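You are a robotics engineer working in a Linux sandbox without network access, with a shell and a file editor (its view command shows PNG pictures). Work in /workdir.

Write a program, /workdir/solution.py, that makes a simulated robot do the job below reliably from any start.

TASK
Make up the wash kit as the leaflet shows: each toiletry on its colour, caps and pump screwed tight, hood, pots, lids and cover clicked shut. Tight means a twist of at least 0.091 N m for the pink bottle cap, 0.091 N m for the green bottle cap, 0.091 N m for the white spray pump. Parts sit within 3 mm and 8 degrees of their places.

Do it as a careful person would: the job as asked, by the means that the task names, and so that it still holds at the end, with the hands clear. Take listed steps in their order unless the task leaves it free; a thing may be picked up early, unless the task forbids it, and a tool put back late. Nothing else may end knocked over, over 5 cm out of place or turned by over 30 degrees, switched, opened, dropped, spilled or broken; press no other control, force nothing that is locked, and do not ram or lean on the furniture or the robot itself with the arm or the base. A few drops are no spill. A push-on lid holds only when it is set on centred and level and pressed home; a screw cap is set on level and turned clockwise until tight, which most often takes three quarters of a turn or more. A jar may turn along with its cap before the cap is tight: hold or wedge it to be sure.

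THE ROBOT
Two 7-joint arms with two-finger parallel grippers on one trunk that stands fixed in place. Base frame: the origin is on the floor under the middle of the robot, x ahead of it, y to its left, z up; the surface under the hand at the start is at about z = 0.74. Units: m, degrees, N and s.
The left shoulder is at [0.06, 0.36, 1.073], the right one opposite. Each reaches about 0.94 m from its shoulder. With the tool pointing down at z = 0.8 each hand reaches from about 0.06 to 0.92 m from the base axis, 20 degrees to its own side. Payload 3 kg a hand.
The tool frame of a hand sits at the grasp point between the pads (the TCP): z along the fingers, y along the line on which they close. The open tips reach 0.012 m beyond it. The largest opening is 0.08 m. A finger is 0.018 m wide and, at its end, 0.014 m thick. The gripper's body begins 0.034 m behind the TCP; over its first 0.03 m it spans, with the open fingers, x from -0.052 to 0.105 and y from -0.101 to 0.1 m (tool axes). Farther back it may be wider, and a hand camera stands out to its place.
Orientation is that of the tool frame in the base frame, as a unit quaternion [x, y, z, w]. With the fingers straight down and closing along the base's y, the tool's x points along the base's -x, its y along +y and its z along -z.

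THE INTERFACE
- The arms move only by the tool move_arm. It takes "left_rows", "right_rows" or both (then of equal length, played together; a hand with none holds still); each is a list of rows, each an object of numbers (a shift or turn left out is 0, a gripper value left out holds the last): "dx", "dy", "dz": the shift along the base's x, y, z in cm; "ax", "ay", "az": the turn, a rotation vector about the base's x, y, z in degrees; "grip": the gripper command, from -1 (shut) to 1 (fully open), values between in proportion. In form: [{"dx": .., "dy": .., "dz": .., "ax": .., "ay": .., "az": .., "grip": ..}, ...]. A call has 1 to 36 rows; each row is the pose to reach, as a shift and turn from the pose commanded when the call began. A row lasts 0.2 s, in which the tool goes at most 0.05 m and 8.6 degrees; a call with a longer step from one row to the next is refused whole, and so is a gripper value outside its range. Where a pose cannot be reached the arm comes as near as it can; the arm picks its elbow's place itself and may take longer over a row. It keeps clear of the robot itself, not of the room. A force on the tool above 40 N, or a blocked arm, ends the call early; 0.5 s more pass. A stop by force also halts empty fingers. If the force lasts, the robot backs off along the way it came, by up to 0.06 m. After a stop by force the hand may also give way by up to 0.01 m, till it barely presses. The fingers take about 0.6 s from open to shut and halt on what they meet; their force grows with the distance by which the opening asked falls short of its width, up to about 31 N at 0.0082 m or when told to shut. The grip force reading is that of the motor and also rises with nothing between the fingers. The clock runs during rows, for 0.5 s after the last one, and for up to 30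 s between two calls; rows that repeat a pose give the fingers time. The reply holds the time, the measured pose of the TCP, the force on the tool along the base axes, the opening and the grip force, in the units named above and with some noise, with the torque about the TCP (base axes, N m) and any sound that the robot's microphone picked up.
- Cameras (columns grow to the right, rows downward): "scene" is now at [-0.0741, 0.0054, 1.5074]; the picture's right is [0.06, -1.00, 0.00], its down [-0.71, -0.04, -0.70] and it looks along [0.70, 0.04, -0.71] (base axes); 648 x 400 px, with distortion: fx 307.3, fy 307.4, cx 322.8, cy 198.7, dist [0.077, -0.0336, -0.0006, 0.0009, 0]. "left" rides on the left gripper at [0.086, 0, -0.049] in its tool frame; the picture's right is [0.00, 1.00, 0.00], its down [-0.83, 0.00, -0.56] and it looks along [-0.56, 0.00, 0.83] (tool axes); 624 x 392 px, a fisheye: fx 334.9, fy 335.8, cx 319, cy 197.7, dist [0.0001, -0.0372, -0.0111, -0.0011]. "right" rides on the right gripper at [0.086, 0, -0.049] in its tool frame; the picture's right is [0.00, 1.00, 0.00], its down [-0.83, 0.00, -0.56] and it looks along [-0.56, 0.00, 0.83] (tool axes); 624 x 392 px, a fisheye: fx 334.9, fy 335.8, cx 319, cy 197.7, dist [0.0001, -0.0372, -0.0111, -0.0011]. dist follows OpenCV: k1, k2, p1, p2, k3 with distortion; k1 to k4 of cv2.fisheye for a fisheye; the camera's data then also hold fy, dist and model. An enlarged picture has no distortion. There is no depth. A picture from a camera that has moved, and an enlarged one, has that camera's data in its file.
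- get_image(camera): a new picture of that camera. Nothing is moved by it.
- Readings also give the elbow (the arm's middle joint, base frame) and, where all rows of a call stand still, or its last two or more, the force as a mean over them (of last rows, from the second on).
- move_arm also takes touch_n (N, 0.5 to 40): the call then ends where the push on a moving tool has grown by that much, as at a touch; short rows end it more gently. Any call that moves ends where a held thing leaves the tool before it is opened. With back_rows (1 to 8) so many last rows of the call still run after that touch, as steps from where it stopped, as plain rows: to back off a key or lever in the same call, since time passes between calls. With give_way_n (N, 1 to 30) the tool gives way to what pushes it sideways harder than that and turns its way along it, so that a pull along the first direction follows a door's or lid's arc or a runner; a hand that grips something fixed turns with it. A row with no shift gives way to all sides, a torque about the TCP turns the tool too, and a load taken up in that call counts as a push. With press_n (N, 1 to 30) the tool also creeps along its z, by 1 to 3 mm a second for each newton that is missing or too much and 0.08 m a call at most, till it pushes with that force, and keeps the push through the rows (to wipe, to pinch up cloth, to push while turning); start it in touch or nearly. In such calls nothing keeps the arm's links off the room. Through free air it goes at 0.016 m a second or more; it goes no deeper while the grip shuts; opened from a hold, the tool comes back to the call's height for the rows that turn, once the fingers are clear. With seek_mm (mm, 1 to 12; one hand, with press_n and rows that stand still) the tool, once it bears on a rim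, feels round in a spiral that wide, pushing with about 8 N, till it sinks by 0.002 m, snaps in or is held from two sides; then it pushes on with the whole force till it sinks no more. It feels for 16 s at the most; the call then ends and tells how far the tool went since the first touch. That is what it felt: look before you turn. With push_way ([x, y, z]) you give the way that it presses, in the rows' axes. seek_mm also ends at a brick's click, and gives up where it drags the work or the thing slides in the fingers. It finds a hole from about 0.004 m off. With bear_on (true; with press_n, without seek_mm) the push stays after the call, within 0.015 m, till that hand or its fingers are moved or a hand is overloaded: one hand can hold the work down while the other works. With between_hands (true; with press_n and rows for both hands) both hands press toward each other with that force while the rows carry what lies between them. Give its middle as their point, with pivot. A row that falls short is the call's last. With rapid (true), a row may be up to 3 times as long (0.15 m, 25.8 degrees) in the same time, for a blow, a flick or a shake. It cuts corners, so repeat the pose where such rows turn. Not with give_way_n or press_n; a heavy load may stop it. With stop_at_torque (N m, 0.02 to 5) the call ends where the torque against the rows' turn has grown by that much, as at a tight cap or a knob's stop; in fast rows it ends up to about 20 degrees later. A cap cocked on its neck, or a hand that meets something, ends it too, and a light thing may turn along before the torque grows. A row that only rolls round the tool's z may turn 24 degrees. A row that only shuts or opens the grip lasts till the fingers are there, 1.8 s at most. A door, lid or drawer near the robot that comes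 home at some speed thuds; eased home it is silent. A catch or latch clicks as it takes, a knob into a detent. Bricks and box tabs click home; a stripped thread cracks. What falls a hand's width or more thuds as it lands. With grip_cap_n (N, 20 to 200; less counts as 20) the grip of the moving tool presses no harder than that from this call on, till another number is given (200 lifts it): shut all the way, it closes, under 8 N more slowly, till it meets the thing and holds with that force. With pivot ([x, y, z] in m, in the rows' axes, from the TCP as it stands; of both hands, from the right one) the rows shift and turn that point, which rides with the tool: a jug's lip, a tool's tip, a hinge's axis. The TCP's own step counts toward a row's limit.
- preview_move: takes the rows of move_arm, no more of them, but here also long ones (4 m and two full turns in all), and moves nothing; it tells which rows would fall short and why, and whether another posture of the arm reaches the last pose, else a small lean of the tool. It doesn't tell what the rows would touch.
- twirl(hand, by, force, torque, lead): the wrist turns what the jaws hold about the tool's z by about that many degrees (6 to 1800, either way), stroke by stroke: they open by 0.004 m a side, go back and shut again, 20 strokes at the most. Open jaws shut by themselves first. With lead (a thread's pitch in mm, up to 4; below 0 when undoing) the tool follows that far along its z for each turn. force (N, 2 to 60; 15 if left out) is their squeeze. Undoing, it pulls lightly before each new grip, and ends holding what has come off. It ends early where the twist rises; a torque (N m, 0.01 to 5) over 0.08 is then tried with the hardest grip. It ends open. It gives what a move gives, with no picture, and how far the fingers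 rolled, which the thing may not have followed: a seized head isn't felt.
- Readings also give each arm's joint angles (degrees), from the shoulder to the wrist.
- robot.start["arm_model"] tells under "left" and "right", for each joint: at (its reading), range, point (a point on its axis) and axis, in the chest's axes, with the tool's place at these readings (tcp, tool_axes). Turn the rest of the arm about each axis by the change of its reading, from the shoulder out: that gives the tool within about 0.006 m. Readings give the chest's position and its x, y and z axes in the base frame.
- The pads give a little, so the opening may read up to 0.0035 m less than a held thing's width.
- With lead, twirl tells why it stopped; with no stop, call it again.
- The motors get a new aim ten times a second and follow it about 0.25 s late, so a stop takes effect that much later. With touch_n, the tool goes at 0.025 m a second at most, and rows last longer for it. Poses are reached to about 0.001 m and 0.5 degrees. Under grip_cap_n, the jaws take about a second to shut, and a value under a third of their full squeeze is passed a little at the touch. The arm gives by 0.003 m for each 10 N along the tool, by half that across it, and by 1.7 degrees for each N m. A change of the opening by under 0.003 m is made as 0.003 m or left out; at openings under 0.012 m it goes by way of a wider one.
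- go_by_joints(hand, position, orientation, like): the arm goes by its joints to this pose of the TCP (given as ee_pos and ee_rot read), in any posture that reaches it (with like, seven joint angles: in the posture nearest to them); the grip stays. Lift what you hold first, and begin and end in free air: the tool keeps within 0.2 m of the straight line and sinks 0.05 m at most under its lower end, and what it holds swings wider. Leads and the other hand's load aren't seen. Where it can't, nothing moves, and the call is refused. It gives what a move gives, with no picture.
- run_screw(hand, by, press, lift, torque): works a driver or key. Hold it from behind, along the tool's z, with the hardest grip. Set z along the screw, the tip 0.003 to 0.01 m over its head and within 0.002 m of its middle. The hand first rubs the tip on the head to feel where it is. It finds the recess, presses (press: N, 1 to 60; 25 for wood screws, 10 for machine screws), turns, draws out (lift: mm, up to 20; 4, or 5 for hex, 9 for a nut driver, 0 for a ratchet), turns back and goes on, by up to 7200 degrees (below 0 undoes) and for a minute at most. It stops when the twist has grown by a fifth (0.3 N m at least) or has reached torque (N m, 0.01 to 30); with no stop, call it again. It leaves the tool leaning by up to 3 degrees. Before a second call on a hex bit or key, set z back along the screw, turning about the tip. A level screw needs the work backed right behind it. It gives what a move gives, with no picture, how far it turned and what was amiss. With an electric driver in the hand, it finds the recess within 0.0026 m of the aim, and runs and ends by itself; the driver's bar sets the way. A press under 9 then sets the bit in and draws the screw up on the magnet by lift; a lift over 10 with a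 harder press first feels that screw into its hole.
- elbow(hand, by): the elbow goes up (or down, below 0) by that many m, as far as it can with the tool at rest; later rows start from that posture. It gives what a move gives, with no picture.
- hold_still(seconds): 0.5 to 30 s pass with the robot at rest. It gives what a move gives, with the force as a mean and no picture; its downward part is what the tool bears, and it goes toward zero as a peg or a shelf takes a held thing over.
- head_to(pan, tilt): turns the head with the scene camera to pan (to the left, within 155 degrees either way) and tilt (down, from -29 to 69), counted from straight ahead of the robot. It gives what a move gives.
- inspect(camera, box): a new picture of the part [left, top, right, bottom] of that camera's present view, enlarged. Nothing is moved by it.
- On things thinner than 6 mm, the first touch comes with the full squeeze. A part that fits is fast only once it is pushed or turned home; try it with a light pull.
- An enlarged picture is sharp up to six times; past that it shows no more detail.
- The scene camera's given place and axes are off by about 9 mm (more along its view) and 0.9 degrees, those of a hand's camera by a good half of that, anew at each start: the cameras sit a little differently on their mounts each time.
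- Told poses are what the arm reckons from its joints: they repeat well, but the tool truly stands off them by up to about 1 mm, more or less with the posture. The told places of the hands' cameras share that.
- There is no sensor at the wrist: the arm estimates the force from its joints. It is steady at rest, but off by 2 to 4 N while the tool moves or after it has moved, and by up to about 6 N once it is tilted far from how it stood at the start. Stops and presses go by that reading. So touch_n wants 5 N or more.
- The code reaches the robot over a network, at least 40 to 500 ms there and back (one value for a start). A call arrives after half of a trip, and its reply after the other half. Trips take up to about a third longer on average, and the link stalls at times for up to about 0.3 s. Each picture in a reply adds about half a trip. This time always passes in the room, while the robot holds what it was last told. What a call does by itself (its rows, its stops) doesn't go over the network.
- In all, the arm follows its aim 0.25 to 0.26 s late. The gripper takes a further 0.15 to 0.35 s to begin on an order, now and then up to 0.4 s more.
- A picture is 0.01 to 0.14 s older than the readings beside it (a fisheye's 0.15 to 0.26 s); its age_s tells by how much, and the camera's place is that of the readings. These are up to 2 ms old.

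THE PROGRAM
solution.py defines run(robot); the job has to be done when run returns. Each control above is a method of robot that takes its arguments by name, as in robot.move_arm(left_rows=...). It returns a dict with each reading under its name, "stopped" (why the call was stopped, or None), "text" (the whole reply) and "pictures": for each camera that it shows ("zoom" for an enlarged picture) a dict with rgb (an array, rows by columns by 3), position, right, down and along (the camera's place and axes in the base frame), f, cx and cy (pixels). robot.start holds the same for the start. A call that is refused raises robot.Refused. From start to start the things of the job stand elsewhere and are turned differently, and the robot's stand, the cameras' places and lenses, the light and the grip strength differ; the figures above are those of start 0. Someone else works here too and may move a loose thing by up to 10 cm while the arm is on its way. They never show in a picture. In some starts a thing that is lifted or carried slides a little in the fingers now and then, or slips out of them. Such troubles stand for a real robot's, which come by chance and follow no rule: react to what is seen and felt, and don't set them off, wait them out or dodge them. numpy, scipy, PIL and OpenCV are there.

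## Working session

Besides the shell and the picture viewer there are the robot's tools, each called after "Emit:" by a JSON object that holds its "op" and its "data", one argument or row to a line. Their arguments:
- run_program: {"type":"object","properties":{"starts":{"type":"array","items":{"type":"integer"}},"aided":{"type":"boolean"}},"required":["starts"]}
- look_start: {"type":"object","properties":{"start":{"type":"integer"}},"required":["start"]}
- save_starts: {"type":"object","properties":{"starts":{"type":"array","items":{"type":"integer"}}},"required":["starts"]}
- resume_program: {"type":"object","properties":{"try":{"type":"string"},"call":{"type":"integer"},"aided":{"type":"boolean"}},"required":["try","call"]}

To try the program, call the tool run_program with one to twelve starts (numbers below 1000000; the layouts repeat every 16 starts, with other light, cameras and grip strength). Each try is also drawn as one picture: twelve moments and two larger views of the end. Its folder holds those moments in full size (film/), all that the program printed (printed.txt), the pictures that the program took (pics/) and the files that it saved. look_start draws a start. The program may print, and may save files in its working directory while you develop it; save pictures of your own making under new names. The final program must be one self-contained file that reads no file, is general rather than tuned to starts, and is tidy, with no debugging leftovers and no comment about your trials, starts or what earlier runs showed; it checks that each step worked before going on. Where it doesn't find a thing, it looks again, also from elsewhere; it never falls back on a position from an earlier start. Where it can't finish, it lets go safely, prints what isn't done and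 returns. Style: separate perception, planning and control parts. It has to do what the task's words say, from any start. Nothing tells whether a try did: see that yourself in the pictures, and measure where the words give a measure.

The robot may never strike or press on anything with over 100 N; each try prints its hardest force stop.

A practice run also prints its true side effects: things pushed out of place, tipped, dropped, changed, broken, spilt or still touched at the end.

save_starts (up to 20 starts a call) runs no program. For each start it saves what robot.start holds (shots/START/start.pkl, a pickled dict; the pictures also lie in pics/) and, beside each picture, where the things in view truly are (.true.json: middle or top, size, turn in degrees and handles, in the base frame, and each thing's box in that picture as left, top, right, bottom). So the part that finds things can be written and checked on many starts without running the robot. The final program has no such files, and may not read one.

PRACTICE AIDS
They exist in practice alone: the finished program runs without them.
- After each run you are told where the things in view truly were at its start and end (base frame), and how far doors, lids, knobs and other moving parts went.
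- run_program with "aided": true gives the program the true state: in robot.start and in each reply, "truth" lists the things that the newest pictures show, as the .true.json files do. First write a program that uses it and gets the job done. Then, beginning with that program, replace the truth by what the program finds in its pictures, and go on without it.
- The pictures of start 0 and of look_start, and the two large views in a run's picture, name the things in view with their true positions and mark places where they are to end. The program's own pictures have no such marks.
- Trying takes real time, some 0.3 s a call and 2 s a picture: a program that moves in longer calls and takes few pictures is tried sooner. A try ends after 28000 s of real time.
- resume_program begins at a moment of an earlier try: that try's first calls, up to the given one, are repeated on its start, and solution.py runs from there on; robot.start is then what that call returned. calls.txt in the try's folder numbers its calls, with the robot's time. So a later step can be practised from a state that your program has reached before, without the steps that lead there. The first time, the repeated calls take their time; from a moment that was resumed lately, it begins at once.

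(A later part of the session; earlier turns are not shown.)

```bash
cd /workdir; cat src/3_planning.py
```

```text
# ======================================================================================
# Planning
# ======================================================================================

DOWN = np.diag([-1.0, 1.0, -1.0])
TIP, FINGER_HALF = 13.0, 9.0
CAMERA_PLACE, CAMERA_SLANT = np.array([86.0, 0.0, -49.0]), 34.06
UPPER_ARM, FOREARM, WRIST_OFFSET, HAND_LENGTH = 326.6, 392.8, 88.0, 207.0
BODY = np.array([  # boxes in the tool's frame, for y > 0: x from, to; y from, to; z from, to
    (-19, 19, -102, 102, -48, -34), (-24, 24, -102, 102, -66, -48), (-32, 32, -102, 102, -126, -66),
    (-53, -24, -21, 21, -77, -39), (72, 110, -15, 15, -86, -46), (24, 91, -7, 7, -104, -68),
    (-48, 48, -48, 48, -280, -100)], float)
FINGER = np.array([(-9, 9, 0, 14, -7, 8), (-10.5, 10.5, 0, 20, -16, -7), (-10.5, 10.5, 0, 26.5, -35, -16)], float)


def attitude(heading, pitch=0.0, roll=0.0):
    """The tool's axes. At heading 0 the camera is on the robot's side; pitch turns the fingers away from it."""
    return turn("ZYX", (heading, -pitch, roll)) @ DOWN


def angles_of(tool):
    return Rotation.from_matrix(tool[:3, :3] @ DOWN).as_euler("ZYX", degrees=True) * (1, -1, 1)


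def hand_boxes(opening):
    return np.vstack([BODY, FINGER + np.array([0, 0, 1, 1, 0, 0]) * opening / 2])


def finger_points(opening):
    boxes = FINGER + np.array([0, 0, 1, 1, 0, 0]) * opening / 2
    points = surface([block(z0, z1 + (TIP - z1) * (z1 > 0), x1, (y1 - y0) / 2, (0, (y0 + y1) / 2)) for _, x1, y0, y1, z0, z1 in boxes], 1.5)
    return np.vstack([points, points * (1, -1, 1)])


def box_gaps(points, boxes):
    """The distance of each point to the nearest box; below 0 inside one."""
    gaps = np.maximum(boxes[:, 0::2] - points[:, None], points[:, None] - boxes[:, 1::2])
    return (np.linalg.norm(np.maximum(gaps, 0), axis=2) + np.minimum(gaps.max(axis=2), 0)).min(axis=1)


class Reach:
    """What an arm can do, with its elbow up."""

    def __init__(self, sign):
        self.sign, self.shoulder = sign, np.array([60.0, 360.0 * sign, 1073.0])

    def bearing(self, place):
        return np.degrees(np.arctan2(*(place - self.shoulder)[1::-1]))

    def posture(self, tool):
        """How far the wrist is from the shoulder, its roll from mid-range, and its bend."""
        axis = tool[:3, 2]
        hinge = tool[:3, 3] - HAND_LENGTH * axis - self.shoulder
        across = np.r_[hinge[:2], 0] / np.linalg.norm(hinge[:2])
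        for _ in range(5):
            wrist = hinge - WRIST_OFFSET * across
            span, level = np.linalg.norm(wrist), np.linalg.norm(wrist[:2])
            corner = np.arccos(min(1.0, (span ** 2 + FOREARM ** 2 - UPPER_ARM ** 2) / (2 * span * FOREARM)))
            slope = np.arctan2(wrist[2], level) - corner - np.radians(12)
            forearm = np.r_[np.cos(slope) * wrist[:2] / level, np.sin(slope)]
            aside = forearm - (forearm @ axis) * axis
            across = across + 2 * aside / np.linalg.norm(aside)
            across = across - (across @ axis) * axis
            across /= np.linalg.norm(across)
        roll = np.degrees(np.arctan2(across @ tool[:3, 1], -across @ tool[:3, 0]))
        return span, wrap(roll - 45 * self.sign), np.degrees(np.arcsin(np.linalg.norm(aside)))

    def cost(self, tool):
        span, roll, bend = self.posture(tool)
        if span > 714 or abs(roll) > 150 or bend < 9:
            return np.inf
        return 3 * ramp(span, 680, 714) ** 2 + 3 * ramp(abs(roll), 100, 150) ** 2 + 3 * ramp(bend, 25, 9) ** 2

    def unwound(self, tool):
        """The tool's angles, with the heading counted the way that the wrist turns to get there."""
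        angles = angles_of(tool)
        near = self.bearing(tool[:3, 3]) - self.posture(tool)[1] - 45 * self.sign
        angles[0] = near + wrap(angles[0] - near)
        return angles

    def between(self, start, end, fractions):
        first, last = self.unwound(start), self.unwound(end)
        return [make_pose(start[:3, 3] + f * (end - start)[:3, 3], attitude(*first + f * (last - first))) for f in fractions]

    def sweep(self, start, end):
        """The length of a move, and the angle that it turns."""
        return distance(start, end), abs(self.unwound(end) - self.unwound(start)).sum()


class Obstacles:
    """Points on things, and the table."""

    def __init__(self, points, table):
        self.points, self.table = points, table

    def near(self, place, radius):
        return Obstacles(self.points[np.linalg.norm(self.points[:, :2] - place[:2], axis=1) < radius], self.table)

    def gap(self, frame, boxes, enough=30.0):
        """How far boxes in a frame (mirrored in its y) are from the nearest thing."""
        up = frame[2, :3] * (1, -np.sign(frame[2, 1]), 1)
        lowest = frame[2, 3] + np.minimum(boxes[:, 0::2] * up, boxes[:, 1::2] * up).sum(axis=1).min()
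        local = apply(inverse(frame), self.points[self.points[:, 2] > lowest - enough])
        local[:, 1] = abs(local[:, 1])
        local = local[((local > boxes[:, 0::2].min(axis=0) - enough) & (local < boxes[:, 1::2].max(axis=0) + enough)).all(axis=1)]
        return min(box_gaps(local, boxes).min(initial=enough), lowest - self.table)

    def hand_gap(self, tool, opening, lifts=(0,), enough=8.0):
        """The least room round the hand as it comes straight down to a pose."""
        boxes, least = hand_boxes(opening), enough
        for lift in lifts:
            least = min(least, self.gap(raised(tool, lift), boxes, enough))
            if least < 0:
                break
        return least

    def shade(self, eye, points):
        """The share of the points that cannot be seen from a place."""
        rays = points - eye
        lengths = np.linalg.norm(rays, axis=1)
        along = (self.points - eye) @ (rays / lengths[:, None]).T
        aside = ((self.points - eye) ** 2).sum(axis=1)[:, None] - along ** 2
        return ((aside < 9) & (along > 0) & (along < lengths - 5)).any(axis=0).mean()


def cheapest(options, cost, most=1):
    """The best of (least cost, option) pairs by a further cost, which is worked out only where it can matter."""
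    best = []
    for least, option in sorted(options, key=lambda pair: pair[0]):
        if least == np.inf or len(best) >= most and least >= best[most - 1][0]:
            break
        best = sorted(best + [(least + cost(option), option)], key=lambda pair: pair[0])
    return [pair for pair in best[:most] if pair[0] < np.inf]


def room_cost(gap, wanted=6.0, least=0.5):
    return 12 * ramp(gap, wanted, 0) ** 2 if gap >= least else np.inf


def viewpoint(target, heading, slant, span):
    """The tool's pose at which its camera looks at a point, slant degrees off the vertical."""
    axes = attitude(heading, slant - CAMERA_SLANT)
    along = np.array([-np.sin(np.radians(CAMERA_SLANT)), 0, np.cos(np.radians(CAMERA_SLANT))])
    return make_pose(target - axes @ (span * along + CAMERA_PLACE), axes)


def plan_look(reach, obstacles, points, heading, slant, span, screens=None, wanted=None):
    """A free pose, near the one asked for, that faces the points and sees the wanted ones past the screens."""
    target, wanted = (points.min(axis=0) + points.max(axis=0)) / 2, points if wanted is None else wanted
    obstacles, screens = obstacles.near(target, span + 250), (screens or obstacles).near(target, span)
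    options = []
    for swing, lean, farther in itertools.product(range(-180, 180, 20), (0, -12, 10), (0, 35, 80)):
        tool = viewpoint(target, heading + swing, slant + lean, span + farther)
        options.append((abs(swing) / 40 + abs(lean) / 12 + farther / 50 + reach.cost(tool), tool))

    def cost(tool):
        return (room_cost(obstacles.hand_gap(tool, 80, enough=18), 18, 10)
                + 8 * screens.shade(apply(tool, CAMERA_PLACE), wanted[::max(1, len(wanted) // 16)]))

    best = cheapest(options, cost)
    if not best:
        raise Trouble("there is no place to look from")
    return best[0][1]


def plan_way(reach, obstacles, start, end, opening, load=None, margin=12.0):
    """Up, across and down. load: the box of what is held, and its pose in the tool's frame. A load is carried
    as low as is clear; an empty hand that goes far stays above anything that may stand on the table."""
    length, angle = reach.sweep(start, end)
    if not load and offset(start, end) > 150:
        obstacles = Obstacles(obstacles.points, obstacles.table + TUBE.height)
    fractions = np.linspace(0, 1, int(max(length / 20, angle / 10)) + 2)

    def clear(tool):
        if load and obstacles.gap(tool @ load[1], load[0], margin) < margin:
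            return False
        return obstacles.hand_gap(tool, opening, enough=margin) >= margin

    low = min(start[2, 3], end[2, 3])
    for height in np.arange(low, low + 330, 10):
        corners = [raised(pose, max(height - pose[2, 3], 0)) for pose in (start, end)]
        if all(clear(tool) for tool in reach.between(*corners, fractions)):
            return corners + [end]
    raise Trouble("there is no free way")


@dataclass
class Hold:
    """A way to take a thing. spots: where the fingertips come down to, in its own frame; turns: headings
    of the hand in that frame; drop: how far above its seat it has to be let go for the fingers to fit."""
    width: float
    spots: tuple
    turns: tuple = (0,)
    pitches: tuple = (0,)
    drop: float = 0.0
    play: float = 14.0
    squeeze: float = 5.5
    release: float = 7.0


ANY_TURN = tuple(range(0, 360, 15))
LEANS = (0, 15, -15, 25, -25, 35, -35, 45, -45)
WALL_HOLDS = [Hold(3, ((0, -53.5, 16), (-54, -53.5, 16), (54, -53.5, 16)), (0, 180), (0, 15, -15), play=16),
              Hold(3, ((-80.5, -27, 16), (80.5, -27, 16), (-80.5, 27, 16), (80.5, 27, 16)), (90, 270), (0, 15, -15), play=16)]
RACK_HOLDS = [Hold(4, ((0, 0, 8),), (0, 180), (0, 15, -15))]
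HOLDS = {
    **{SHAPES[f"{colour} bottle"]: [Hold(20, ((0, 0, 63.5),), ANY_TURN, (0, 15, -15, 25, -25))] for colour in ("pink", "green", "blue")},
    **{SHAPES[f"{colour} cap"]: [Hold(27.4, ((0, 0, 6),), squeeze=10)] for colour in ("pink", "green")},
    SHAPES["hood"]: [Hold(23.6, ((0, 0, 7),))],
    SHAPES["orange pot"]: [Hold(43, ((0, 0, 15),), pitches=LEANS, drop=6, squeeze=3.5)],
    SHAPES["purple pot"]: [Hold(43, ((0, 0, 9),), pitches=LEANS, squeeze=4)],
    SHAPES["pot lid"]: [Hold(43.4, ((0, 0, 2.5),), pitches=LEANS)],
    NOZZLE: [Hold(20, ((0, 0, 7),))],
    PUMP: [Hold(27.4, ((0, 0, 56),), squeeze=10)],
    HOLDER: [Hold(40.6, ((0, 0, 10),), pitches=LEANS, drop=11)],
    SOAP: [Hold(32.8, ((0, 0, 12.5),), pitches=LEANS, drop=6.5)]
    + [Hold(32.8, ((-side * back, 0, z),), pitches=(side * lean,), drop=19 - z)
       for side in (1, -1) for lean, back, z in ((15, 16, 9), (25, 16, 7), (35, 14, 7))],
    SOAP_LID: [Hold(45.5, ((-side * back, 0, 6.5),), pitches=(side * 25,), drop=6.2, squeeze=2.5, release=0)
               for side in (1, -1) for back in (23.4, 24.2, 25)],
    TUBE: [Hold(2.5, ((0, 0, 83),), (0, 180), (0, 15, -15), play=20)],
    COVER: [Hold(14.5, ((0, 0, 100.5),), play=20)],
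    LONG_DIVIDER: [Hold(4, ((0, 0, 8), (14, 0, 8), (-14, 0, 8)))],
    SHORT_DIVIDER: [Hold(4, ((20, 0, 8), (-20, 0, 8)))],
}
ROOM_FOR_SOAP_LID = upright(-2.7, 2.7)  # the pots wait there, off the middle of their cell


@dataclass
class Transfer:
    """grasp: the tool in the thing's frame; spins: the turns about its axis that are applied at its source and goal."""
    hold: Hold
    grasp: np.ndarray
    spins: tuple


def fingertips_at(point, heading, pitch):
    """The tool's pose at which the lowest edge of the fingers is at a point."""
    axes = attitude(heading, pitch)
    corner = axes @ (FINGER_HALF * np.sign(pitch), 0, TIP)
    contact = axes @ (0.7 * FINGER_HALF * np.clip(pitch / 25, -1, 1), 0, TIP)
    return make_pose(point - np.r_[contact[:2], corner[2]], axes)


def best_spin(reach, obstacles, pose, period, grasp, opening):
    """Of the turns that leave a thing looking the same, the one at which a grasp is easiest, after its cost."""
    def tool(spin):
        return pose @ upright(yaw=spin) @ grasp

    options = [(reach.cost(tool(spin)) + abs(wrap(angles_of(tool(spin))[0] - reach.bearing(pose[:3, 3]))) / 200, spin)
               for spin in range(0, 360, period or 15)]
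    best = cheapest(options, lambda spin: room_cost(obstacles.hand_gap(tool(spin), opening, (0, 12, 25, 40, 60, 85))))
    return best[0] if best else (np.inf, 0)


def plan_transfers(reach, obstacles, source, goal, period, holds):
    """Ways to take a thing from one pose to another, each after its cost, best first."""
    options = [(abs(pitch) / 15 + hold.drop / 5 + k / 10, Transfer(hold, fingertips_at(np.array(spot), heading, pitch), ()))
               for hold in holds for k, spot in enumerate(hold.spots) for heading in hold.turns for pitch in hold.pitches]
    at_source, at_goal = obstacles.near(source[:3, 3], 330), obstacles.near(goal[:3, 3], 330)

    def cost(way):
        put = best_spin(reach, at_goal, raised(goal, way.hold.drop), period, way.grasp, way.hold.width + way.hold.release)
        take = best_spin(reach, at_source, source, period, way.grasp, way.hold.width + way.hold.play) if put[0] < np.inf else put
        way.spins = take[1], put[1]
        return take[0] + put[0] + (period > 0 and take[1] != put[1])

    return cheapest(options, cost, 3)


def way_in(shape, goal, entry):
    """The poses through which a thing goes down to a seat. A divider enters one end first, and is leaned on that end."""
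    if shape not in (LONG_DIVIDER, SHORT_DIVIDER):
        return [raised(goal, entry + 3)]
    steps = ((-1.5, -3, -9), (-1.5, 2.5, -3.5), (1, 3, -2), (1, 4, 4), (0.3, 8, 8))
    return [goal @ twist((shift, 0, entry - (first + last) / 2, 0, np.degrees((first - last) / 2 / shape.box[0, 1]), 0))
            for shift, first, last in steps]


def plan_push(reach, obstacles, top, opening):
    """The tool's poses, best first, at which its fingertips bear on a point."""
    options = []
    for heading, pitch in itertools.product(range(0, 360, 15), (0, 15, -15, 25, -25, 35, -35, 45, -45)):
        axes = attitude(heading, pitch)
        tool = make_pose(top - axes @ (FINGER_HALF * np.sign(pitch), 0, TIP), axes)
        options.append((reach.cost(tool) + abs(pitch) / 15 + abs(wrap(heading - reach.bearing(top))) / 200, tool))
    obstacles = obstacles.near(top, 330)
    return [tool for _, tool in cheapest(options, lambda tool: room_cost(obstacles.hand_gap(tool, opening, (-3, 12, 25, 40, 60))), 3)]


BEARINGS = np.array([np.cos(np.radians(np.arange(0, 360, 2))), np.sin(np.radians(np.arange(0, 360, 2)))])


def footprint(shape, *poses):
    """How far a thing, swept through poses, reaches along each bearing."""
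    return np.max([(apply(pose, shape.points)[:, :2] @ BEARINGS).max(axis=0) for pose in poses], axis=0)


def floor_gap(first, second):
    """The distance between footprints; below 0 where they overlap."""
    return (-first - np.roll(second, BEARINGS.shape[1] // 2, axis=-1)).max(axis=-1)


def free_spots(reach, shape, pose, footprints, room=32.0):
    """Poses on the table, the nearest first, at which a thing stands clear of all others."""
    grid = np.array(list(itertools.product(range(550, 800, 10), reach.sign * np.arange(-60, 560, 10))), float)
    grid = grid[np.linalg.norm(grid - reach.shoulder[:2], axis=1) < 740]
    shifts = grid - pose[:2, 3]
    prints = footprint(shape, pose) + shifts @ BEARINGS
    gaps = np.min([floor_gap(prints, other) for other in footprints], axis=0)
    costs = np.linalg.norm(shifts, axis=1) - 3 * np.minimum(gaps, 80)
    return [upright(*shifts[k]) @ pose for k in np.argsort(costs) if gaps[k] > room]


def rack_goal(reach, rack):
    """Where the rack has to be drawn for the long divider, its farthest, to be in reach."""
    for pull in range(0, 150, 5):
        goal = rack @ upright(y=-pull)
        if reach.posture(goal @ fingertips_at(np.array([0, RACK_PITCH, 16]), 0, 0))[0] < 706:
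            break
    return goal


def case_goal(reaches, case, fixed, loose, reserved):
    """A pose near the case's own at which both hands reach all of it, with few things in the way."""
    def strain(pose):
        spans = [reach.posture(fingertips_at(apply(pose, (*CELLS[cell], 70)), 0, 0))[0]
                 for reach, cell in zip(reaches, ("blue", "pink"))]
        return sum(12 * ramp(span, 675, 715) ** 2 + 100 * (span > 708) for span in spans) + (wrap(yaw_of(pose) + 90) / 15) ** 2

    def hindrance(pose):
        swept = footprint(CASE, case, pose)
        if min(floor_gap(footprint(CASE, pose), other) for other in fixed + [reserved]) < 12:
            return np.inf
        return (sum(np.inf for other in fixed if floor_gap(swept, other) < 3)
                + sum(2 for other in loose if floor_gap(swept, other) < 8))

    options = [(strain(case) - 2, case)]
    for x, y, yaw in itertools.product(range(630, 720, 10), range(-45, 46, 15), range(-104, -75, 7)):
        pose = upright(x, y, case[2, 3], yaw)
        options.append((strain(pose) + offset(pose, case) / 60 + abs(wrap(yaw - yaw_of(case))) / 40, pose))
    best = cheapest(options, hindrance)
    return best[0][1] if best else case


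class World:
    """Where the things are, and which sits on which."""

    def __init__(self):
        self.poses, self.bases, self.scenery = {}, {}, np.zeros((0, 3))

    def is_packed(self, name):
        return name in FITTINGS and self.bases.get(name) == FITTINGS[name].base

    def foot(self, name):
        """The lowest part of the stack that a part belongs to."""
        return self.foot(self.bases[name]) if self.bases.get(name) in FITTINGS else name

    def riders(self, name):
        return [rider for part, base in self.bases.items() if base == name for rider in (part, *self.riders(part))]

    def stack(self, name):
        return [self.foot(name), *self.riders(self.foot(name))]

    def put(self, name, pose):
        """Moves a thing, with all that is fixed to it or sits on it."""
        change = pose @ inverse(self.poses.setdefault(name, pose))
        for part in self.stack(name):
            self.poses[part] = change @ self.poses[part]

    def height(self, name):
        """How far above the table a thing stands."""
        if self.is_packed(name):
            return self.height(self.bases[name]) + FITTINGS[name].seat[2, 3]
        return RACK_HEIGHT[SHAPES[name]] if name in self.bases else 0.0

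    def standing(self, name, table):
        pose = self.poses[name]
        return upright(*pose[:2, 3], table + self.height(name), yaw_of(pose))

    def seat(self, name):
        """Where a part belongs, as its base stands now."""
        base = FITTINGS[name].base
        yaw = yaw_of(self.poses[base if SHAPES[base].period else "case"])
        if base != "case" and SHAPES[base].period:
            yaw = yaw_of(self.poses["case"]) + wrap(yaw - yaw_of(self.poses["case"]), SHAPES[base].period)
        return upright(*self.poses[base][:3, 3], yaw) @ FITTINGS[name].seat

    def cloud(self, *without):
        return np.vstack([self.scenery] + [apply(pose, SHAPES[name].points) for name, pose in self.poses.items() if name not in without])

    def footprints(self, *without):
        return {name: footprint(SHAPES[name], pose) for name, pose in self.poses.items() if name not in without}
```

```bash
cd /workdir; sed -n 1,270p src/4_control.py
```

```text
# ======================================================================================
# Control
# ======================================================================================

DEAD_BAND = np.array([0.65, 0.65, 0.65, 0.3, 0.3, 0.3])
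GIVE, DRIFT = 0.62, 0.11  # mm for each newton of downward push: upward, and away from the shoulder


@dataclass
class Grasp:
    """What a hand holds. taken, pose: the thing in the tool's frame, at first and now; source: where it stood."""
    name: str
    hold: Hold
    source: np.ndarray
    width: float
    taken: np.ndarray
    pose: np.ndarray
    first_look: np.ndarray = None


class Arm:
    """One arm with its gripper and camera. centre: where along the tool's y the fingers truly meet."""

    def __init__(self, robot, side):
        self.robot, self.side = robot, side
        self.reach = Reach(1 if side == "left" else -1)
        self.grasp, self.clicked = None, False
        self.read(robot.start)
        self.camera = Camera(robot.start["pictures"][side], self.pose)
        self.aim, self.table, self.centres = self.pose, NOMINAL_TABLE, []

    @property
    def centre(self):
        return float(np.median(self.centres or [0]))

    def read(self, reply):
        def value(name):
            return np.array(reply[f"{self.side}_{name}"], float)

        self.pose = make_pose(1000 * value("ee_pos"), Rotation.from_quat(value("ee_rot")).as_matrix())
        self.width, self.squeeze = 1000 * float(value("gripper_width")), float(value("gripper_force"))
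        self.force, self.reply, self.stopped = value("wrist_force"), reply, reply["stopped"]
        self.clicked |= any(sound in reply["text"] for sound in ("click", "snap"))

    def reckon(self, aim):
        """Keeps track of the commanded pose, which the arm follows within a dead band."""
        gap = 0.9 * np.clip(np.r_[(aim - self.pose)[:3, 3], turn_between(self.pose, aim)], -DEAD_BAND, DEAD_BAND)
        self.aim = make_pose(self.pose[:3, 3] + gap[:3], twist(gap)[:3, :3] @ self.pose[:3, :3])

    def row(self, pose):
        steps = (*(pose - self.aim)[:3, 3] / 10, *turn_between(self.aim, pose))
        return dict(zip(("dx", "dy", "dz", "ax", "ay", "az"), map(float, steps)))

    def play(self, poses, opening=None, wait=0, **options):
        rows = [self.row(pose) for pose in poses]
        if opening is not None:
            rows[wait]["grip"] = float(np.clip(opening / 40 - 1, -1, 1))
        self.read(self.robot.move_arm(**{f"{self.side}_rows": rows}, **options))
        self.reckon(poses[-1])
        if any("out of reach" in key for key in self.reply):
            raise Trouble(f"the {self.side} hand fell short")
        if self.grasp and opening is None and "left the tool" in str(self.stopped):
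            raise Missing(self.grasp.name)

    def can_reach(self, corners):
        poses = [pose for start, end in zip([self.aim] + corners, corners)
                 for pose in self.reach.between(start, end, np.linspace(0, 1, 2 + int(self.reach.sweep(start, end)[1] / 60))[1:])]
        reply = self.robot.preview_move(**{f"{self.side}_rows": [self.row(pose) for pose in poses]})
        return not any("fall short" in key for key in reply)

    def move(self, *corners, speed=200.0, opening=None):
        """Goes through poses in straight, eased lines, in free air. The fingers move from the first pose on."""
        poses, wait = [], None
        for start, end in zip((self.aim,) + corners, corners):
            length, angle = self.reach.sweep(start, end)
            if length + angle > 0.05:
                count = int(np.ceil(max(length / speed * 5, angle / 7.5) + 1.05))
                pace = np.minimum(np.minimum(np.arange(1, count + 1), np.arange(count, 0, -1)), 2.0)
                poses += self.reach.between(start, end, np.cumsum(pace) / pace.sum())
            wait = len(poses) if wait is None else wait
        poses.append(corners[-1])
        for first in range(0, len(poses), 36):
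            self.play(poses[first:first + 36], opening if first <= wait < first + 36 else None, wait - first)
            if self.stopped:
                raise Trouble(f"the {self.side} hand was stopped: {self.stopped}")

    def settle(self, pose, within=0.35, aside=3.0):
        """Comes up to a pose afresh until the dead band leaves the tool close to it."""
        for attempt in range(5):
            if offset(self.pose, pose) < within:
                break
            self.play([upright(*aside * turn("z", 45 + 90 * attempt)[:2, 0], 3) @ pose, pose, pose])

    def feel(self, *corners, speed=12.0, force=6.0):
        """Goes slowly through poses, or until it touches. Tells whether it touched."""
        poses = []
        for start, end in zip((self.aim,) + corners, corners):
            count = int(np.clip(np.ceil(distance(start, end) / speed * 5), 2, 36 // len(corners)))
            poses += self.reach.between(start, end, np.linspace(0, 1, count + 1)[1:])
        self.play(poses, touch_n=force)
        return bool(self.stopped)

    def grip(self, opening):
        self.play([self.aim], opening)

    def bear(self, poses, force, **options):
        """Goes through poses, whatever their height, while it pushes down."""
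        inward = -DRIFT * force * turn("z", self.reach.bearing(self.pose[:3, 3]))[:2, 0]
        poses = [upright(*inward, self.aim[2, 3] - pose[2, 3]) @ pose for pose in poses]
        self.play(poses, press_n=force, push_way=[0, 0, -1], **options)
        if not self.stopped:
            self.aim = raised(poses[-1], self.pose[2, 3] - GIVE * self.force[2] - poses[-1][2, 3])

    def ease(self, pose):
        """Takes the push off again."""
        self.bear([pose] * 6, 4)
        self.play([raised(pose, self.pose[2, 3] - pose[2, 3])])

    def look(self, points):
        """An enlarged picture that holds the points."""
        reply = self.robot.inspect(camera=self.side, box=self.camera.box_round(self.pose, points))
        return View(reply["pictures"]["zoom"], self.camera)

    def in_view(self):
        """Points on what the hand itself brings into its camera's view."""
        held = [apply(self.grasp.pose, SHAPES[self.grasp.name].points)] if self.grasp else []
        return apply(self.pose, np.vstack([finger_points(self.width)] + held))


class Crew:
    """The two arms, which take turns over the table."""

    def __init__(self, robot, world):
        self.arms = self.left, self.right = Arm(robot, "left"), Arm(robot, "right")
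        self.world, self.busy = world, None

    def obstacles(self, arm, *without):
        return Obstacles(self.world.cloud(*without), arm.table)

    def use(self, arm):
        """Makes way for an arm by parking the other."""
        if self.busy not in (None, arm):
            self.park(self.busy)
        self.busy = arm
        return arm

    def arm_for(self, y):
        return self.use(self.left if y > 0 else self.right)

    def park(self, arm):
        self.fly(arm, make_pose((470, 420 * arm.reach.sign, 1000), DOWN))

    def travel(self, arm, goal, opening=None):
        held = [arm.grasp.name] if arm.grasp else []
        load = arm.grasp and (SHAPES[arm.grasp.name].box, arm.grasp.pose)
        arm.move(*plan_way(arm.reach, self.obstacles(arm, *held), arm.aim, goal, max(arm.width, opening or 0), load), opening=opening)

    def fly(self, arm, goal):
        """Moves to a high pose, above all that may stand on the table."""
        height = max(arm.aim[2, 3], goal[2, 3])
        arm.move(raised(arm.aim, height - arm.aim[2, 3]), raised(goal, height - goal[2, 3]), goal)


SEARCH_ORDER = ("cover", "pink bottle", "green bottle", "blue bottle", "long divider", "first short divider",
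                "second short divider", "tube", "orange pot", "purple pot", "pot lid", "soap holder", "soap lid", "soap",
                "pump", "pink cap", "green cap", "hood", "first nozzle", "second nozzle")
OVERVIEWS = ((830, 290, 0, 30), (640, 370, 0, 25), (620, 130, 0, 25), (730, 0, -20, 34))  # x, y, heading, slant
FURTHER_VIEWS = ((760, 110, -70, 25), (590, 130, 70, 20), (600, 420, -70, 20), (780, 400, 50, 28))
CALIBRATION = ((70, 40, 260, 0), (20, 48, 290, 0), (0, 34, 340, 130), (0, 34, 340, -130),  # swing, slant, span, aside
               (-40, 25, 240, 0), (-85, 42, 270, 0), (-130, 25, 250, 0), (-175, 10, 260, 0))
SLIDING = (3, 0.3, 3, 0.2, 5, 0.5)


def surroundings(points, margin):
    """The corners of an upright prism that holds the points with a margin."""
    low, high = points.min(axis=0), points.max(axis=0)
    around = np.vstack([points[:, :2] + margin * way for way in BEARINGS.T[::15]])
    around = cv2.convexHull(around.astype(np.float32))[:, 0]
    return np.vstack([np.c_[around, np.full(len(around), z)] for z in (low[2], high[2] + margin / 2)])


class Lookout:
    """Takes the hands' cameras to where they see things, and keeps the world up to date."""

    def __init__(self, crew):
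        self.crew, self.world = crew, crew.world

    def overview(self, arm, x, y, heading, slant):
        patch = rectangle(arm.table + 20, 150, 150, (x, y))
        self.crew.fly(arm, plan_look(arm.reach, Obstacles(np.zeros((0, 3)), arm.table + 115), patch, heading, slant, 380))
        return arm.look(patch)

    def calibration_views(self, arm, case):
        high = Obstacles(np.zeros((0, 3)), arm.table + 115)
        corners, views = apply(case, CASE.corners), []
        for swing, slant, span, aside in CALIBRATION:
            heading = arm.reach.bearing(case[:3, 3]) + swing * arm.reach.sign
            self.crew.fly(arm, plan_look(arm.reach, high, corners + aside * attitude(heading)[:, 1], heading, slant, span))
            views.append(arm.look(surroundings(corners, 18)))
        return views

    def calibrate(self, arm, views, slack):
        for first in (True, False):
            sightings = [(view, detect_case(view, arm.table, 15 if first else 1)) for view in views]
            sightings = [(view, s) for view, s in sightings if s and s.support > 0.75]
            if len(sightings) < 4:
                raise Trouble("the case is not seen well enough")
            case, error = calibrate(arm.camera, sightings, arm.table, slack)
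            arm.table = case[2, 3]
        note("calibrated", arm.side, len(sightings), case, error, arm.camera.mount_error[:3, 3], arm.camera.focus)
        self.world.put("case", case)

    def identify(self, views, name, level):
        """Looks for a thing in views, and notes it if it is borne out."""
        shape = SHAPES[name]
        clutter, taken = self.world.cloud("cover"), self.world.footprints("rack", "stand").values()
        places = []
        for sighting in sorted((s for view in views for s in detect(view, shape, level + RACK_HEIGHT.get(shape, 0))),
                               key=lambda s: -s.support):
            print_ = footprint(shape, sighting.pose)
            if (sighting.support > 0.55 and 480 < sighting.pose[0, 3] < 980 and all(offset(sighting.pose, p) > 5 for p in places)
                    and all(floor_gap(print_, other) > -3 for other in taken)):
                places.append(sighting.pose)
        best = max((confirm(views, shape, pose, clutter) for pose in places[:6]), key=lambda s: s.support, default=None)
        note("  identified", name, best and best.pose, best and best.support, name=name, pose=best and best.pose)
        if best and best.support > 0.62:
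            self.world.put(name, best.pose)
        return name in self.world.poses

    def place_boards(self, level):
        """Works out where the dividers' rack and the nozzles' stand are from what they hold."""
        poses = self.world.poses
        long, names = poses["long divider"], ("first short divider", "second short divider")
        shorts = sorted((poses[name] for name in names), key=lambda pose: offset(pose, long))
        poses.update(zip(names, shorts))
        rack = long if apply(inverse(long), shorts[0][:3, 3])[1] < 0 else long @ upright(yaw=180)
        poses["rack"] = raised(rack @ upright(y=-RACK_PITCH), level - rack[2, 3])
        along = poses["pump"][:2, 3] - (poses["first nozzle"][:2, 3] + poses["second nozzle"][:2, 3]) / 2
        poses["stand"] = upright(*poses["pump"][:2, 3], level, np.degrees(np.arctan2(along[1], along[0]))) @ upright(x=-67)
        self.world.bases = {name: "rack" if "divider" in name else "stand" for name in FITTINGS if SHAPES[name] in RACK_HEIGHT}

    def survey(self):
        """Finds all things, and calibrates each camera on the case and on a touch of the table."""
        wide, close = {}, {}
        for arm in self.crew.arms[::-1]:
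            sign = self.crew.use(arm).reach.sign
            wide[arm] = [self.overview(arm, x, y * sign, heading * sign, slant) for x, y, heading, slant in OVERVIEWS]
            case = detect_case(wide[arm][-1], arm.table, 15)
            close[arm] = self.calibration_views(arm, case.pose)
            self.calibrate(arm, wide[arm] + close[arm], 3)
        views, level = sum(wide.values(), []), np.mean([arm.table for arm in self.crew.arms])
        self.world.scenery = leaflet_points(views, level)
        for name in [name for name in SEARCH_ORDER if not self.identify(views, name, level)]:
            self.search(name)
        self.place_boards(level)
        for arm in self.crew.arms:
            self.touch_table(self.crew.use(arm))
            self.calibrate(arm, wide[arm] + close[arm], 0.1)

    def touch_table(self, arm):
        spots = free_spots(arm.reach, SOAP, upright(640, 100 * arm.reach.sign, arm.table), self.world.footprints().values(), 15)
        for spot in spots[:40:4]:
            for tool in plan_push(arm.reach, self.crew.obstacles(arm), spot[:3, 3] + (0, 0, 5), 0)[:1]:
                self.crew.travel(arm, tool, 0)
                if arm.feel(raised(tool, -11), speed=8):
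                    corner = apply(arm.pose, [(x, 0, TIP) for x in (-FINGER_HALF, FINGER_HALF)])
                    note("touched", arm.side, corner[:, 2].min(), arm.table, spot)
                    arm.table = corner[:, 2].min()
                return
```

```bash
cd /workdir; sed -n 270,520p src/4_control.py
```

```text
    def search(self, name):
        """Looks for a thing round where it was last seen, then all over the table from several sides."""
        last = self.world.poses.pop(name, None)
        spots = [] if last is None else [(*last[:2, 3], heading, 22) for heading in (0, 70, -70)]
        spots += [(x, y * sign, heading * sign, slant) for sign in (1, -1) for x, y, heading, slant in FURTHER_VIEWS + OVERVIEWS]
        for x, y, heading, slant in spots:
            arm = self.crew.arm_for(y or 1)
            view = self.overview(arm, x, y, heading, slant)
            note("  search", name, view=view)
            if self.identify([view], name, arm.table):
                return
        raise Trouble(f"the {name} is nowhere to be seen")

    def view_of(self, arm, names, swing=0.0):
        """A close view of things, in which the first is hidden least."""
        corners = [apply(self.world.poses[name], SHAPES[name].corners) for name in names]
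        whole = np.vstack(corners)
        span = max(150, 1.1 * np.linalg.norm(np.ptp(whole, axis=0)))
        heading = swing + (yaw_of(self.world.poses["case"]) + 90 if "case" in names else arm.reach.bearing(whole.mean(axis=0)))
        screens = self.crew.obstacles(arm, "case", *self.world.stack(names[0]))
        self.crew.travel(arm, plan_look(arm.reach, self.crew.obstacles(arm), whole, heading, CAMERA_SLANT, span, screens, corners[0]))
        return arm.look(surroundings(whole, 14))

    def sight(self, arm, view, name, shift=10.0, span=5.0):
        """Fits a thing near its known pose, and notes the pose if the picture bears it out."""
        shape, guess = SHAPES[name], self.world.standing(name, arm.table)
        hidden_by = [self.world.cloud("cover", *[name] * (name != "case"), *[arm.grasp.name] if arm.grasp else []), arm.in_view()]
        sighting = fit_shape(view, shape, guess, standing(shape, shift), span, np.vstack(hidden_by))
        note("  saw", name, sighting.pose, sighting.support, "moved", (sighting.pose - guess)[:3, 3], wrap(yaw_of(sighting.pose) - yaw_of(guess)),
             view=view, sighting=sighting, name=name, pose=sighting.pose)
        if sighting.support > 0.5:
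            self.world.put(name, righted(sighting.pose))
        return sighting.support > 0.5

    def measure(self, arm, *names):
        """Finds the exact poses of things that stand together, from close by."""
        for swing in (0, 60, -60):
            view = self.view_of(arm, names, swing)
            lost = [name for name in names[::-1] if not self.sight(arm, view, name)]
            if not lost:
                return view
        raise Missing(lost[0])

    def read_label(self, arm, name, view):
        """Finds which way a bottle faces, from more sides if need be."""
        for swing in (-100, 100, 180, None):
            pose = self.world.poses[name]
            yaw = label_yaw(view, pose, np.vstack([self.world.cloud(*self.world.stack(name)), arm.in_view()]))
            note("  label", name, yaw, name=name, pose=None if yaw is None else upright(*pose[:3, 3], yaw))
            if yaw is not None:
                return self.world.put(name, upright(*pose[:3, 3], yaw))
            if swing is not None:
                view = self.view_of(arm, [name], swing)

    def glance(self, arm, name, about=None):
        """Makes sure, from where the hand is, that a thing has not been moved."""
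        points = apply(self.world.poses[name], SHAPES[name].corners) if about is None else rectangle(about[2], 45, 45, about)
        return self.sight(arm, arm.look(surroundings(points, 10)), name, 0.7, 3)

    def watch_hold(self, arm):
        """Looks at what the hand holds: how it sits when it has just been taken, and later whether it has slid."""
        grasp, shape = arm.grasp, SHAPES[arm.grasp.name]
        view = arm.look(surroundings(apply(arm.pose @ grasp.taken, shape.corners), 10))
        tool = view.told @ inverse(arm.camera.told_mount)
        fingers = apply(tool, finger_points(arm.width))
        if grasp.first_look is None:
            clutter = np.vstack([fingers, self.world.cloud(grasp.name, "cover")])
            sighting = fit_shape(view, shape, tool @ grasp.taken, (1, 1, 0.25, 0.1, 0.5, 0.3), 3, clutter, turn("z", angles_of(tool)[0]))
            note("  in hand", grasp.name, sighting.support, *change_in_hand(shape, grasp.taken, inverse(tool) @ sighting.pose), view=view, sighting=sighting)
            if sighting.support > 0.5:
                grasp.taken = grasp.pose = inverse(tool) @ sighting.pose
                arm.centres.append(apply(grasp.taken, shape.middle)[1])
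        sighting = fit_shape(view, shape, tool @ grasp.taken, SLIDING, 5, fingers, tool[:3, :3])
        seen = inverse(tool) @ sighting.pose
        if grasp.first_look is None:
            grasp.first_look = seen
            return
        shift, tip = change_in_hand(shape, grasp.first_look, seen)
        note("  carried", grasp.name, sighting.support, shift, tip, view=view, sighting=sighting)
        if sighting.support > 0.45 and (np.linalg.norm(shift) > 1.2 or abs(tip[1]) > 1.5):
            note("  SLID")
            grasp.pose = seen @ inverse(grasp.first_look) @ grasp.taken


def change_in_hand(shape, before, after):
    """How far the middle of a thing has shifted, and how it has turned."""
    return apply(after, shape.middle) - apply(before, shape.middle), turn_between(before, after)


STROKE, SCREW_TWIST = 240, 0.2
PUSHES = (8, 14, 19, 23, 27, 30)
NUDGES = ((0, 0), (0, 0), (1.2, 0), (-1.2, 0), (0, 1.2), (0, -1.2))


class Handler:
    """Takes, carries, fits and fastens things."""

    def __init__(self, crew, lookout):
        self.crew, self.lookout, self.world = crew, lookout, crew.world

    def transfers(self, arm, name, goal, holds, symmetry, along=()):
        obstacles = self.crew.obstacles(arm, *self.world.stack(name), *along)
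        return plan_transfers(arm.reach, obstacles, self.world.poses[name], goal, symmetry, holds)

    def choose(self, arm, name, goal, holds, symmetry, along=()):
        """The best transfer that the arm itself agrees to."""
        for cost, way in self.transfers(arm, name, goal, holds, symmetry, along):
            take, put = (pose @ upright(yaw=spin) @ way.grasp for pose, spin in zip((self.world.poses[name], goal), way.spins))
            if arm.can_reach([raised(take, 100), take, raised(take, 100), raised(put, 100), put]):
                note("  plan", name, arm.side, cost, "take", angles_of(take), "put", angles_of(put), "at", way.grasp[:3, 3], "drop", way.hold.drop)
                return way
        raise Trouble(f"there is no way to take the {name}")

    def take(self, arm, name, way):
        """Closes the fingers on a thing, and notes how it sits in them."""
        def source():
            return self.world.poses[name] @ upright(yaw=way.spins[0])

        hold, grasp = way.hold, way.grasp @ upright(y=-arm.centre)
        self.crew.travel(arm, raised(source() @ grasp, 25), hold.width + hold.play)
        if not self.lookout.glance(arm, name):
            raise Missing(name)
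        tool = source() @ grasp
        arm.move(raised(tool, 12), speed=100)
        if arm.feel(tool, speed=25, force=8) and arm.feel(tool, force=8):
            note("  met", (arm.pose - tool)[:3, 3], arm=arm)
            raise Trouble(f"the fingers met something beside the {name}")
        error = apply(inverse(tool), arm.pose[:3, 3])
        arm.grip(hold.width - hold.squeeze)
        note("  took", name, "error", error, arm.squeeze, arm=arm)
        if not hold.width - 3.5 < arm.width < hold.width + 2.5 or arm.squeeze < 5:
            arm.grip(hold.width + hold.play)
            raise Trouble(f"the fingers did not close on the {name}")
        in_hand = upright(-error[0], 0, -error[2]) @ inverse(grasp)
        arm.grasp = Grasp(name, hold, source(), arm.width, in_hand, in_hand)

    def let_go(self, arm):
        hold, arm.grasp = arm.grasp.hold, None
        arm.grip(max(hold.width + hold.release, arm.width + 4))

    def drag(self, arm, name, goal, holds, along=()):
        """Slides a thing over the table."""
        self.take(arm, name, self.choose(arm, name, goal, holds, 360, along))
        tool = goal @ inverse(arm.grasp.pose)
        arm.move(raised(tool, arm.aim[2, 3] - tool[2, 3]), speed=50)
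        self.let_go(arm)

    def shift(self, arm, name, goal):
        """Lifts a packed stack by one of its parts, just off the floor, and sets it down close by."""
        shape = SHAPES[name]
        holds = [replace(hold, turns=hold.turns if shape.period else ANY_TURN) for hold in HOLDS[shape]]
        self.take(arm, name, self.choose(arm, name, goal, holds, 360))
        self.lookout.watch_hold(arm)
        tool = righted(goal) @ inverse(arm.grasp.pose)
        arm.move(raised(arm.aim, 2), raised(tool, 2), speed=60)
        arm.settle(raised(tool, 2), 0.45, 0)
        arm.feel(raised(tool, -0.5))
        note("  shifted", (arm.pose - tool)[:3, 3], arm=arm)
        self.world.put(name, goal)
        self.let_go(arm)

    def carry(self, arm, goal, entry):
        """Brings what has just been taken over a pose."""
        self.lookout.watch_hold(arm)
        self.crew.travel(arm, raised(goal, entry + 20) @ inverse(arm.grasp.pose))
        self.lookout.watch_hold(arm)

    def lower(self, arm, goal, entry, rest=0.0, drop=0.0):
        """Lowers what is held to a pose. Where it lands on an edge, it tries again a little to each side."""
        arm.clicked = False
        for nudge in NUDGES:
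            aimed = upright(*nudge) @ goal
            tool = aimed @ inverse(arm.grasp.pose)
            path = [pose @ inverse(arm.grasp.pose) for pose in way_in(SHAPES[arm.grasp.name], aimed, entry)]
            arm.move(path[0], speed=80)
            arm.settle(path[0])
            note("  over", (arm.pose - path[0])[:3, 3], turn_between(path[0], arm.pose))
            arm.feel(*path[1:], raised(tool, drop or -3))
            note("  lowered", (arm.pose - tool)[:3, 3], turn_between(tool, arm.pose), arm=arm)
            if arm.pose[2, 3] - tool[2, 3] > max(rest, drop) + 1.5:
                arm.feel(raised(tool, drop)) if drop else arm.bear([tool] * 6, 9)
                note("  urged", (arm.pose - tool)[:3, 3], arm=arm)
            if arm.pose[2, 3] - tool[2, 3] < max(rest, drop) + 2:
                return tool
            arm.move(raised(arm.pose, 4), speed=40)
        raise Trouble(f"the {arm.grasp.name} does not go in")

    def push(self, arm, tool, forces):
        """Pushes down ever harder, until something clicks."""
        for force in forces:
            if not arm.clicked:
                arm.bear([tool] * 6, force)
                note("  pressed", force, (arm.pose - tool)[:3, 3], arm=arm)
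        arm.ease(tool)

    def press_home(self, arm, name, opening=0.0):
        """Presses on the top of a part with the fingertips."""
        top = apply(self.world.poses[name], (0, 0, SHAPES[name].height))
        for tool in plan_push(arm.reach, self.crew.obstacles(arm, *self.world.stack(name)), top, opening):
            if arm.can_reach([raised(tool, 60), tool]):
                note("  push", angles_of(tool))
                tool = tool @ upright(y=-arm.centre)
                self.crew.travel(arm, raised(tool, 18), opening)
                arm.feel(raised(tool, -2))
                note("  touched", (arm.pose - tool)[:3, 3], arm=arm)
                return self.push(arm, tool, PUSHES)

    def screw(self, arm, goal):
        """Turns what is held clockwise under a push that keeps the bottle still, until the twist rises twice running."""
        height = inverse(arm.grasp.taken)[2, 3]
        axis = apply(arm.grasp.taken, (0, 0, height))

        def tool(heading):
            return make_pose(goal[:3, 3] + (0, 0, height), attitude(heading)) @ upright(*-axis)

        middle = arm.reach.bearing(goal[:3, 3]) - 45 * arm.reach.sign
        heading, turned, stops = arm.reach.unwound(arm.pose)[0], 0, 0
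        straight = arm.grasp.pose is arm.grasp.taken
        while stops < 2 and turned < 1200:
            if heading < middle - STROKE / 2 + 30 or not straight:
                arm.ease(tool(heading) if straight else arm.pose)
                arm.grip(arm.grasp.hold.width + 9)
                level = raised(tool(heading), max(0, 5.5 - turned / 130))
                arm.move(level)
                heading, straight = middle + STROKE / 2, True
                arm.move(raised(tool(heading), level[2, 3] - tool(heading)[2, 3]))
                arm.grip(0)
            push = 20 if turned < 900 else 30
            arm.bear([tool(heading)] * 4, push)
            arm.bear([tool(h) for h in np.arange(heading - 7, middle - STROKE / 2, -7)], push, stop_at_torque=SCREW_TWIST)
            advance = heading - arm.reach.unwound(arm.pose)[0]
            stops = bool(arm.stopped) * (1 + stops * (advance < 25))
            heading, turned = heading - advance, turned + advance
            note("  turned", turned, stops, (arm.pose - tool(heading))[:3, 3], arm=arm)
        above = arm.pose[2, 3] - tool(heading)[2, 3]
        arm.ease(tool(heading))
        if above > 2.5:
            raise Trouble(f"the {arm.grasp.name} does not screw down")

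    def put_back(self, arm):
        """Returns what the hand holds to where it was taken from."""
        tool = arm.grasp.source @ inverse(arm.grasp.pose)
        if offset(arm.pose, tool) > 8:
            self.crew.travel(arm, raised(tool, 70 if SHAPES[arm.grasp.name] is PUMP else 22))
            arm.settle(raised(tool, arm.aim[2, 3] - tool[2, 3]))
        arm.feel(raised(tool, -2), speed=20)
        self.let_go(arm)
```

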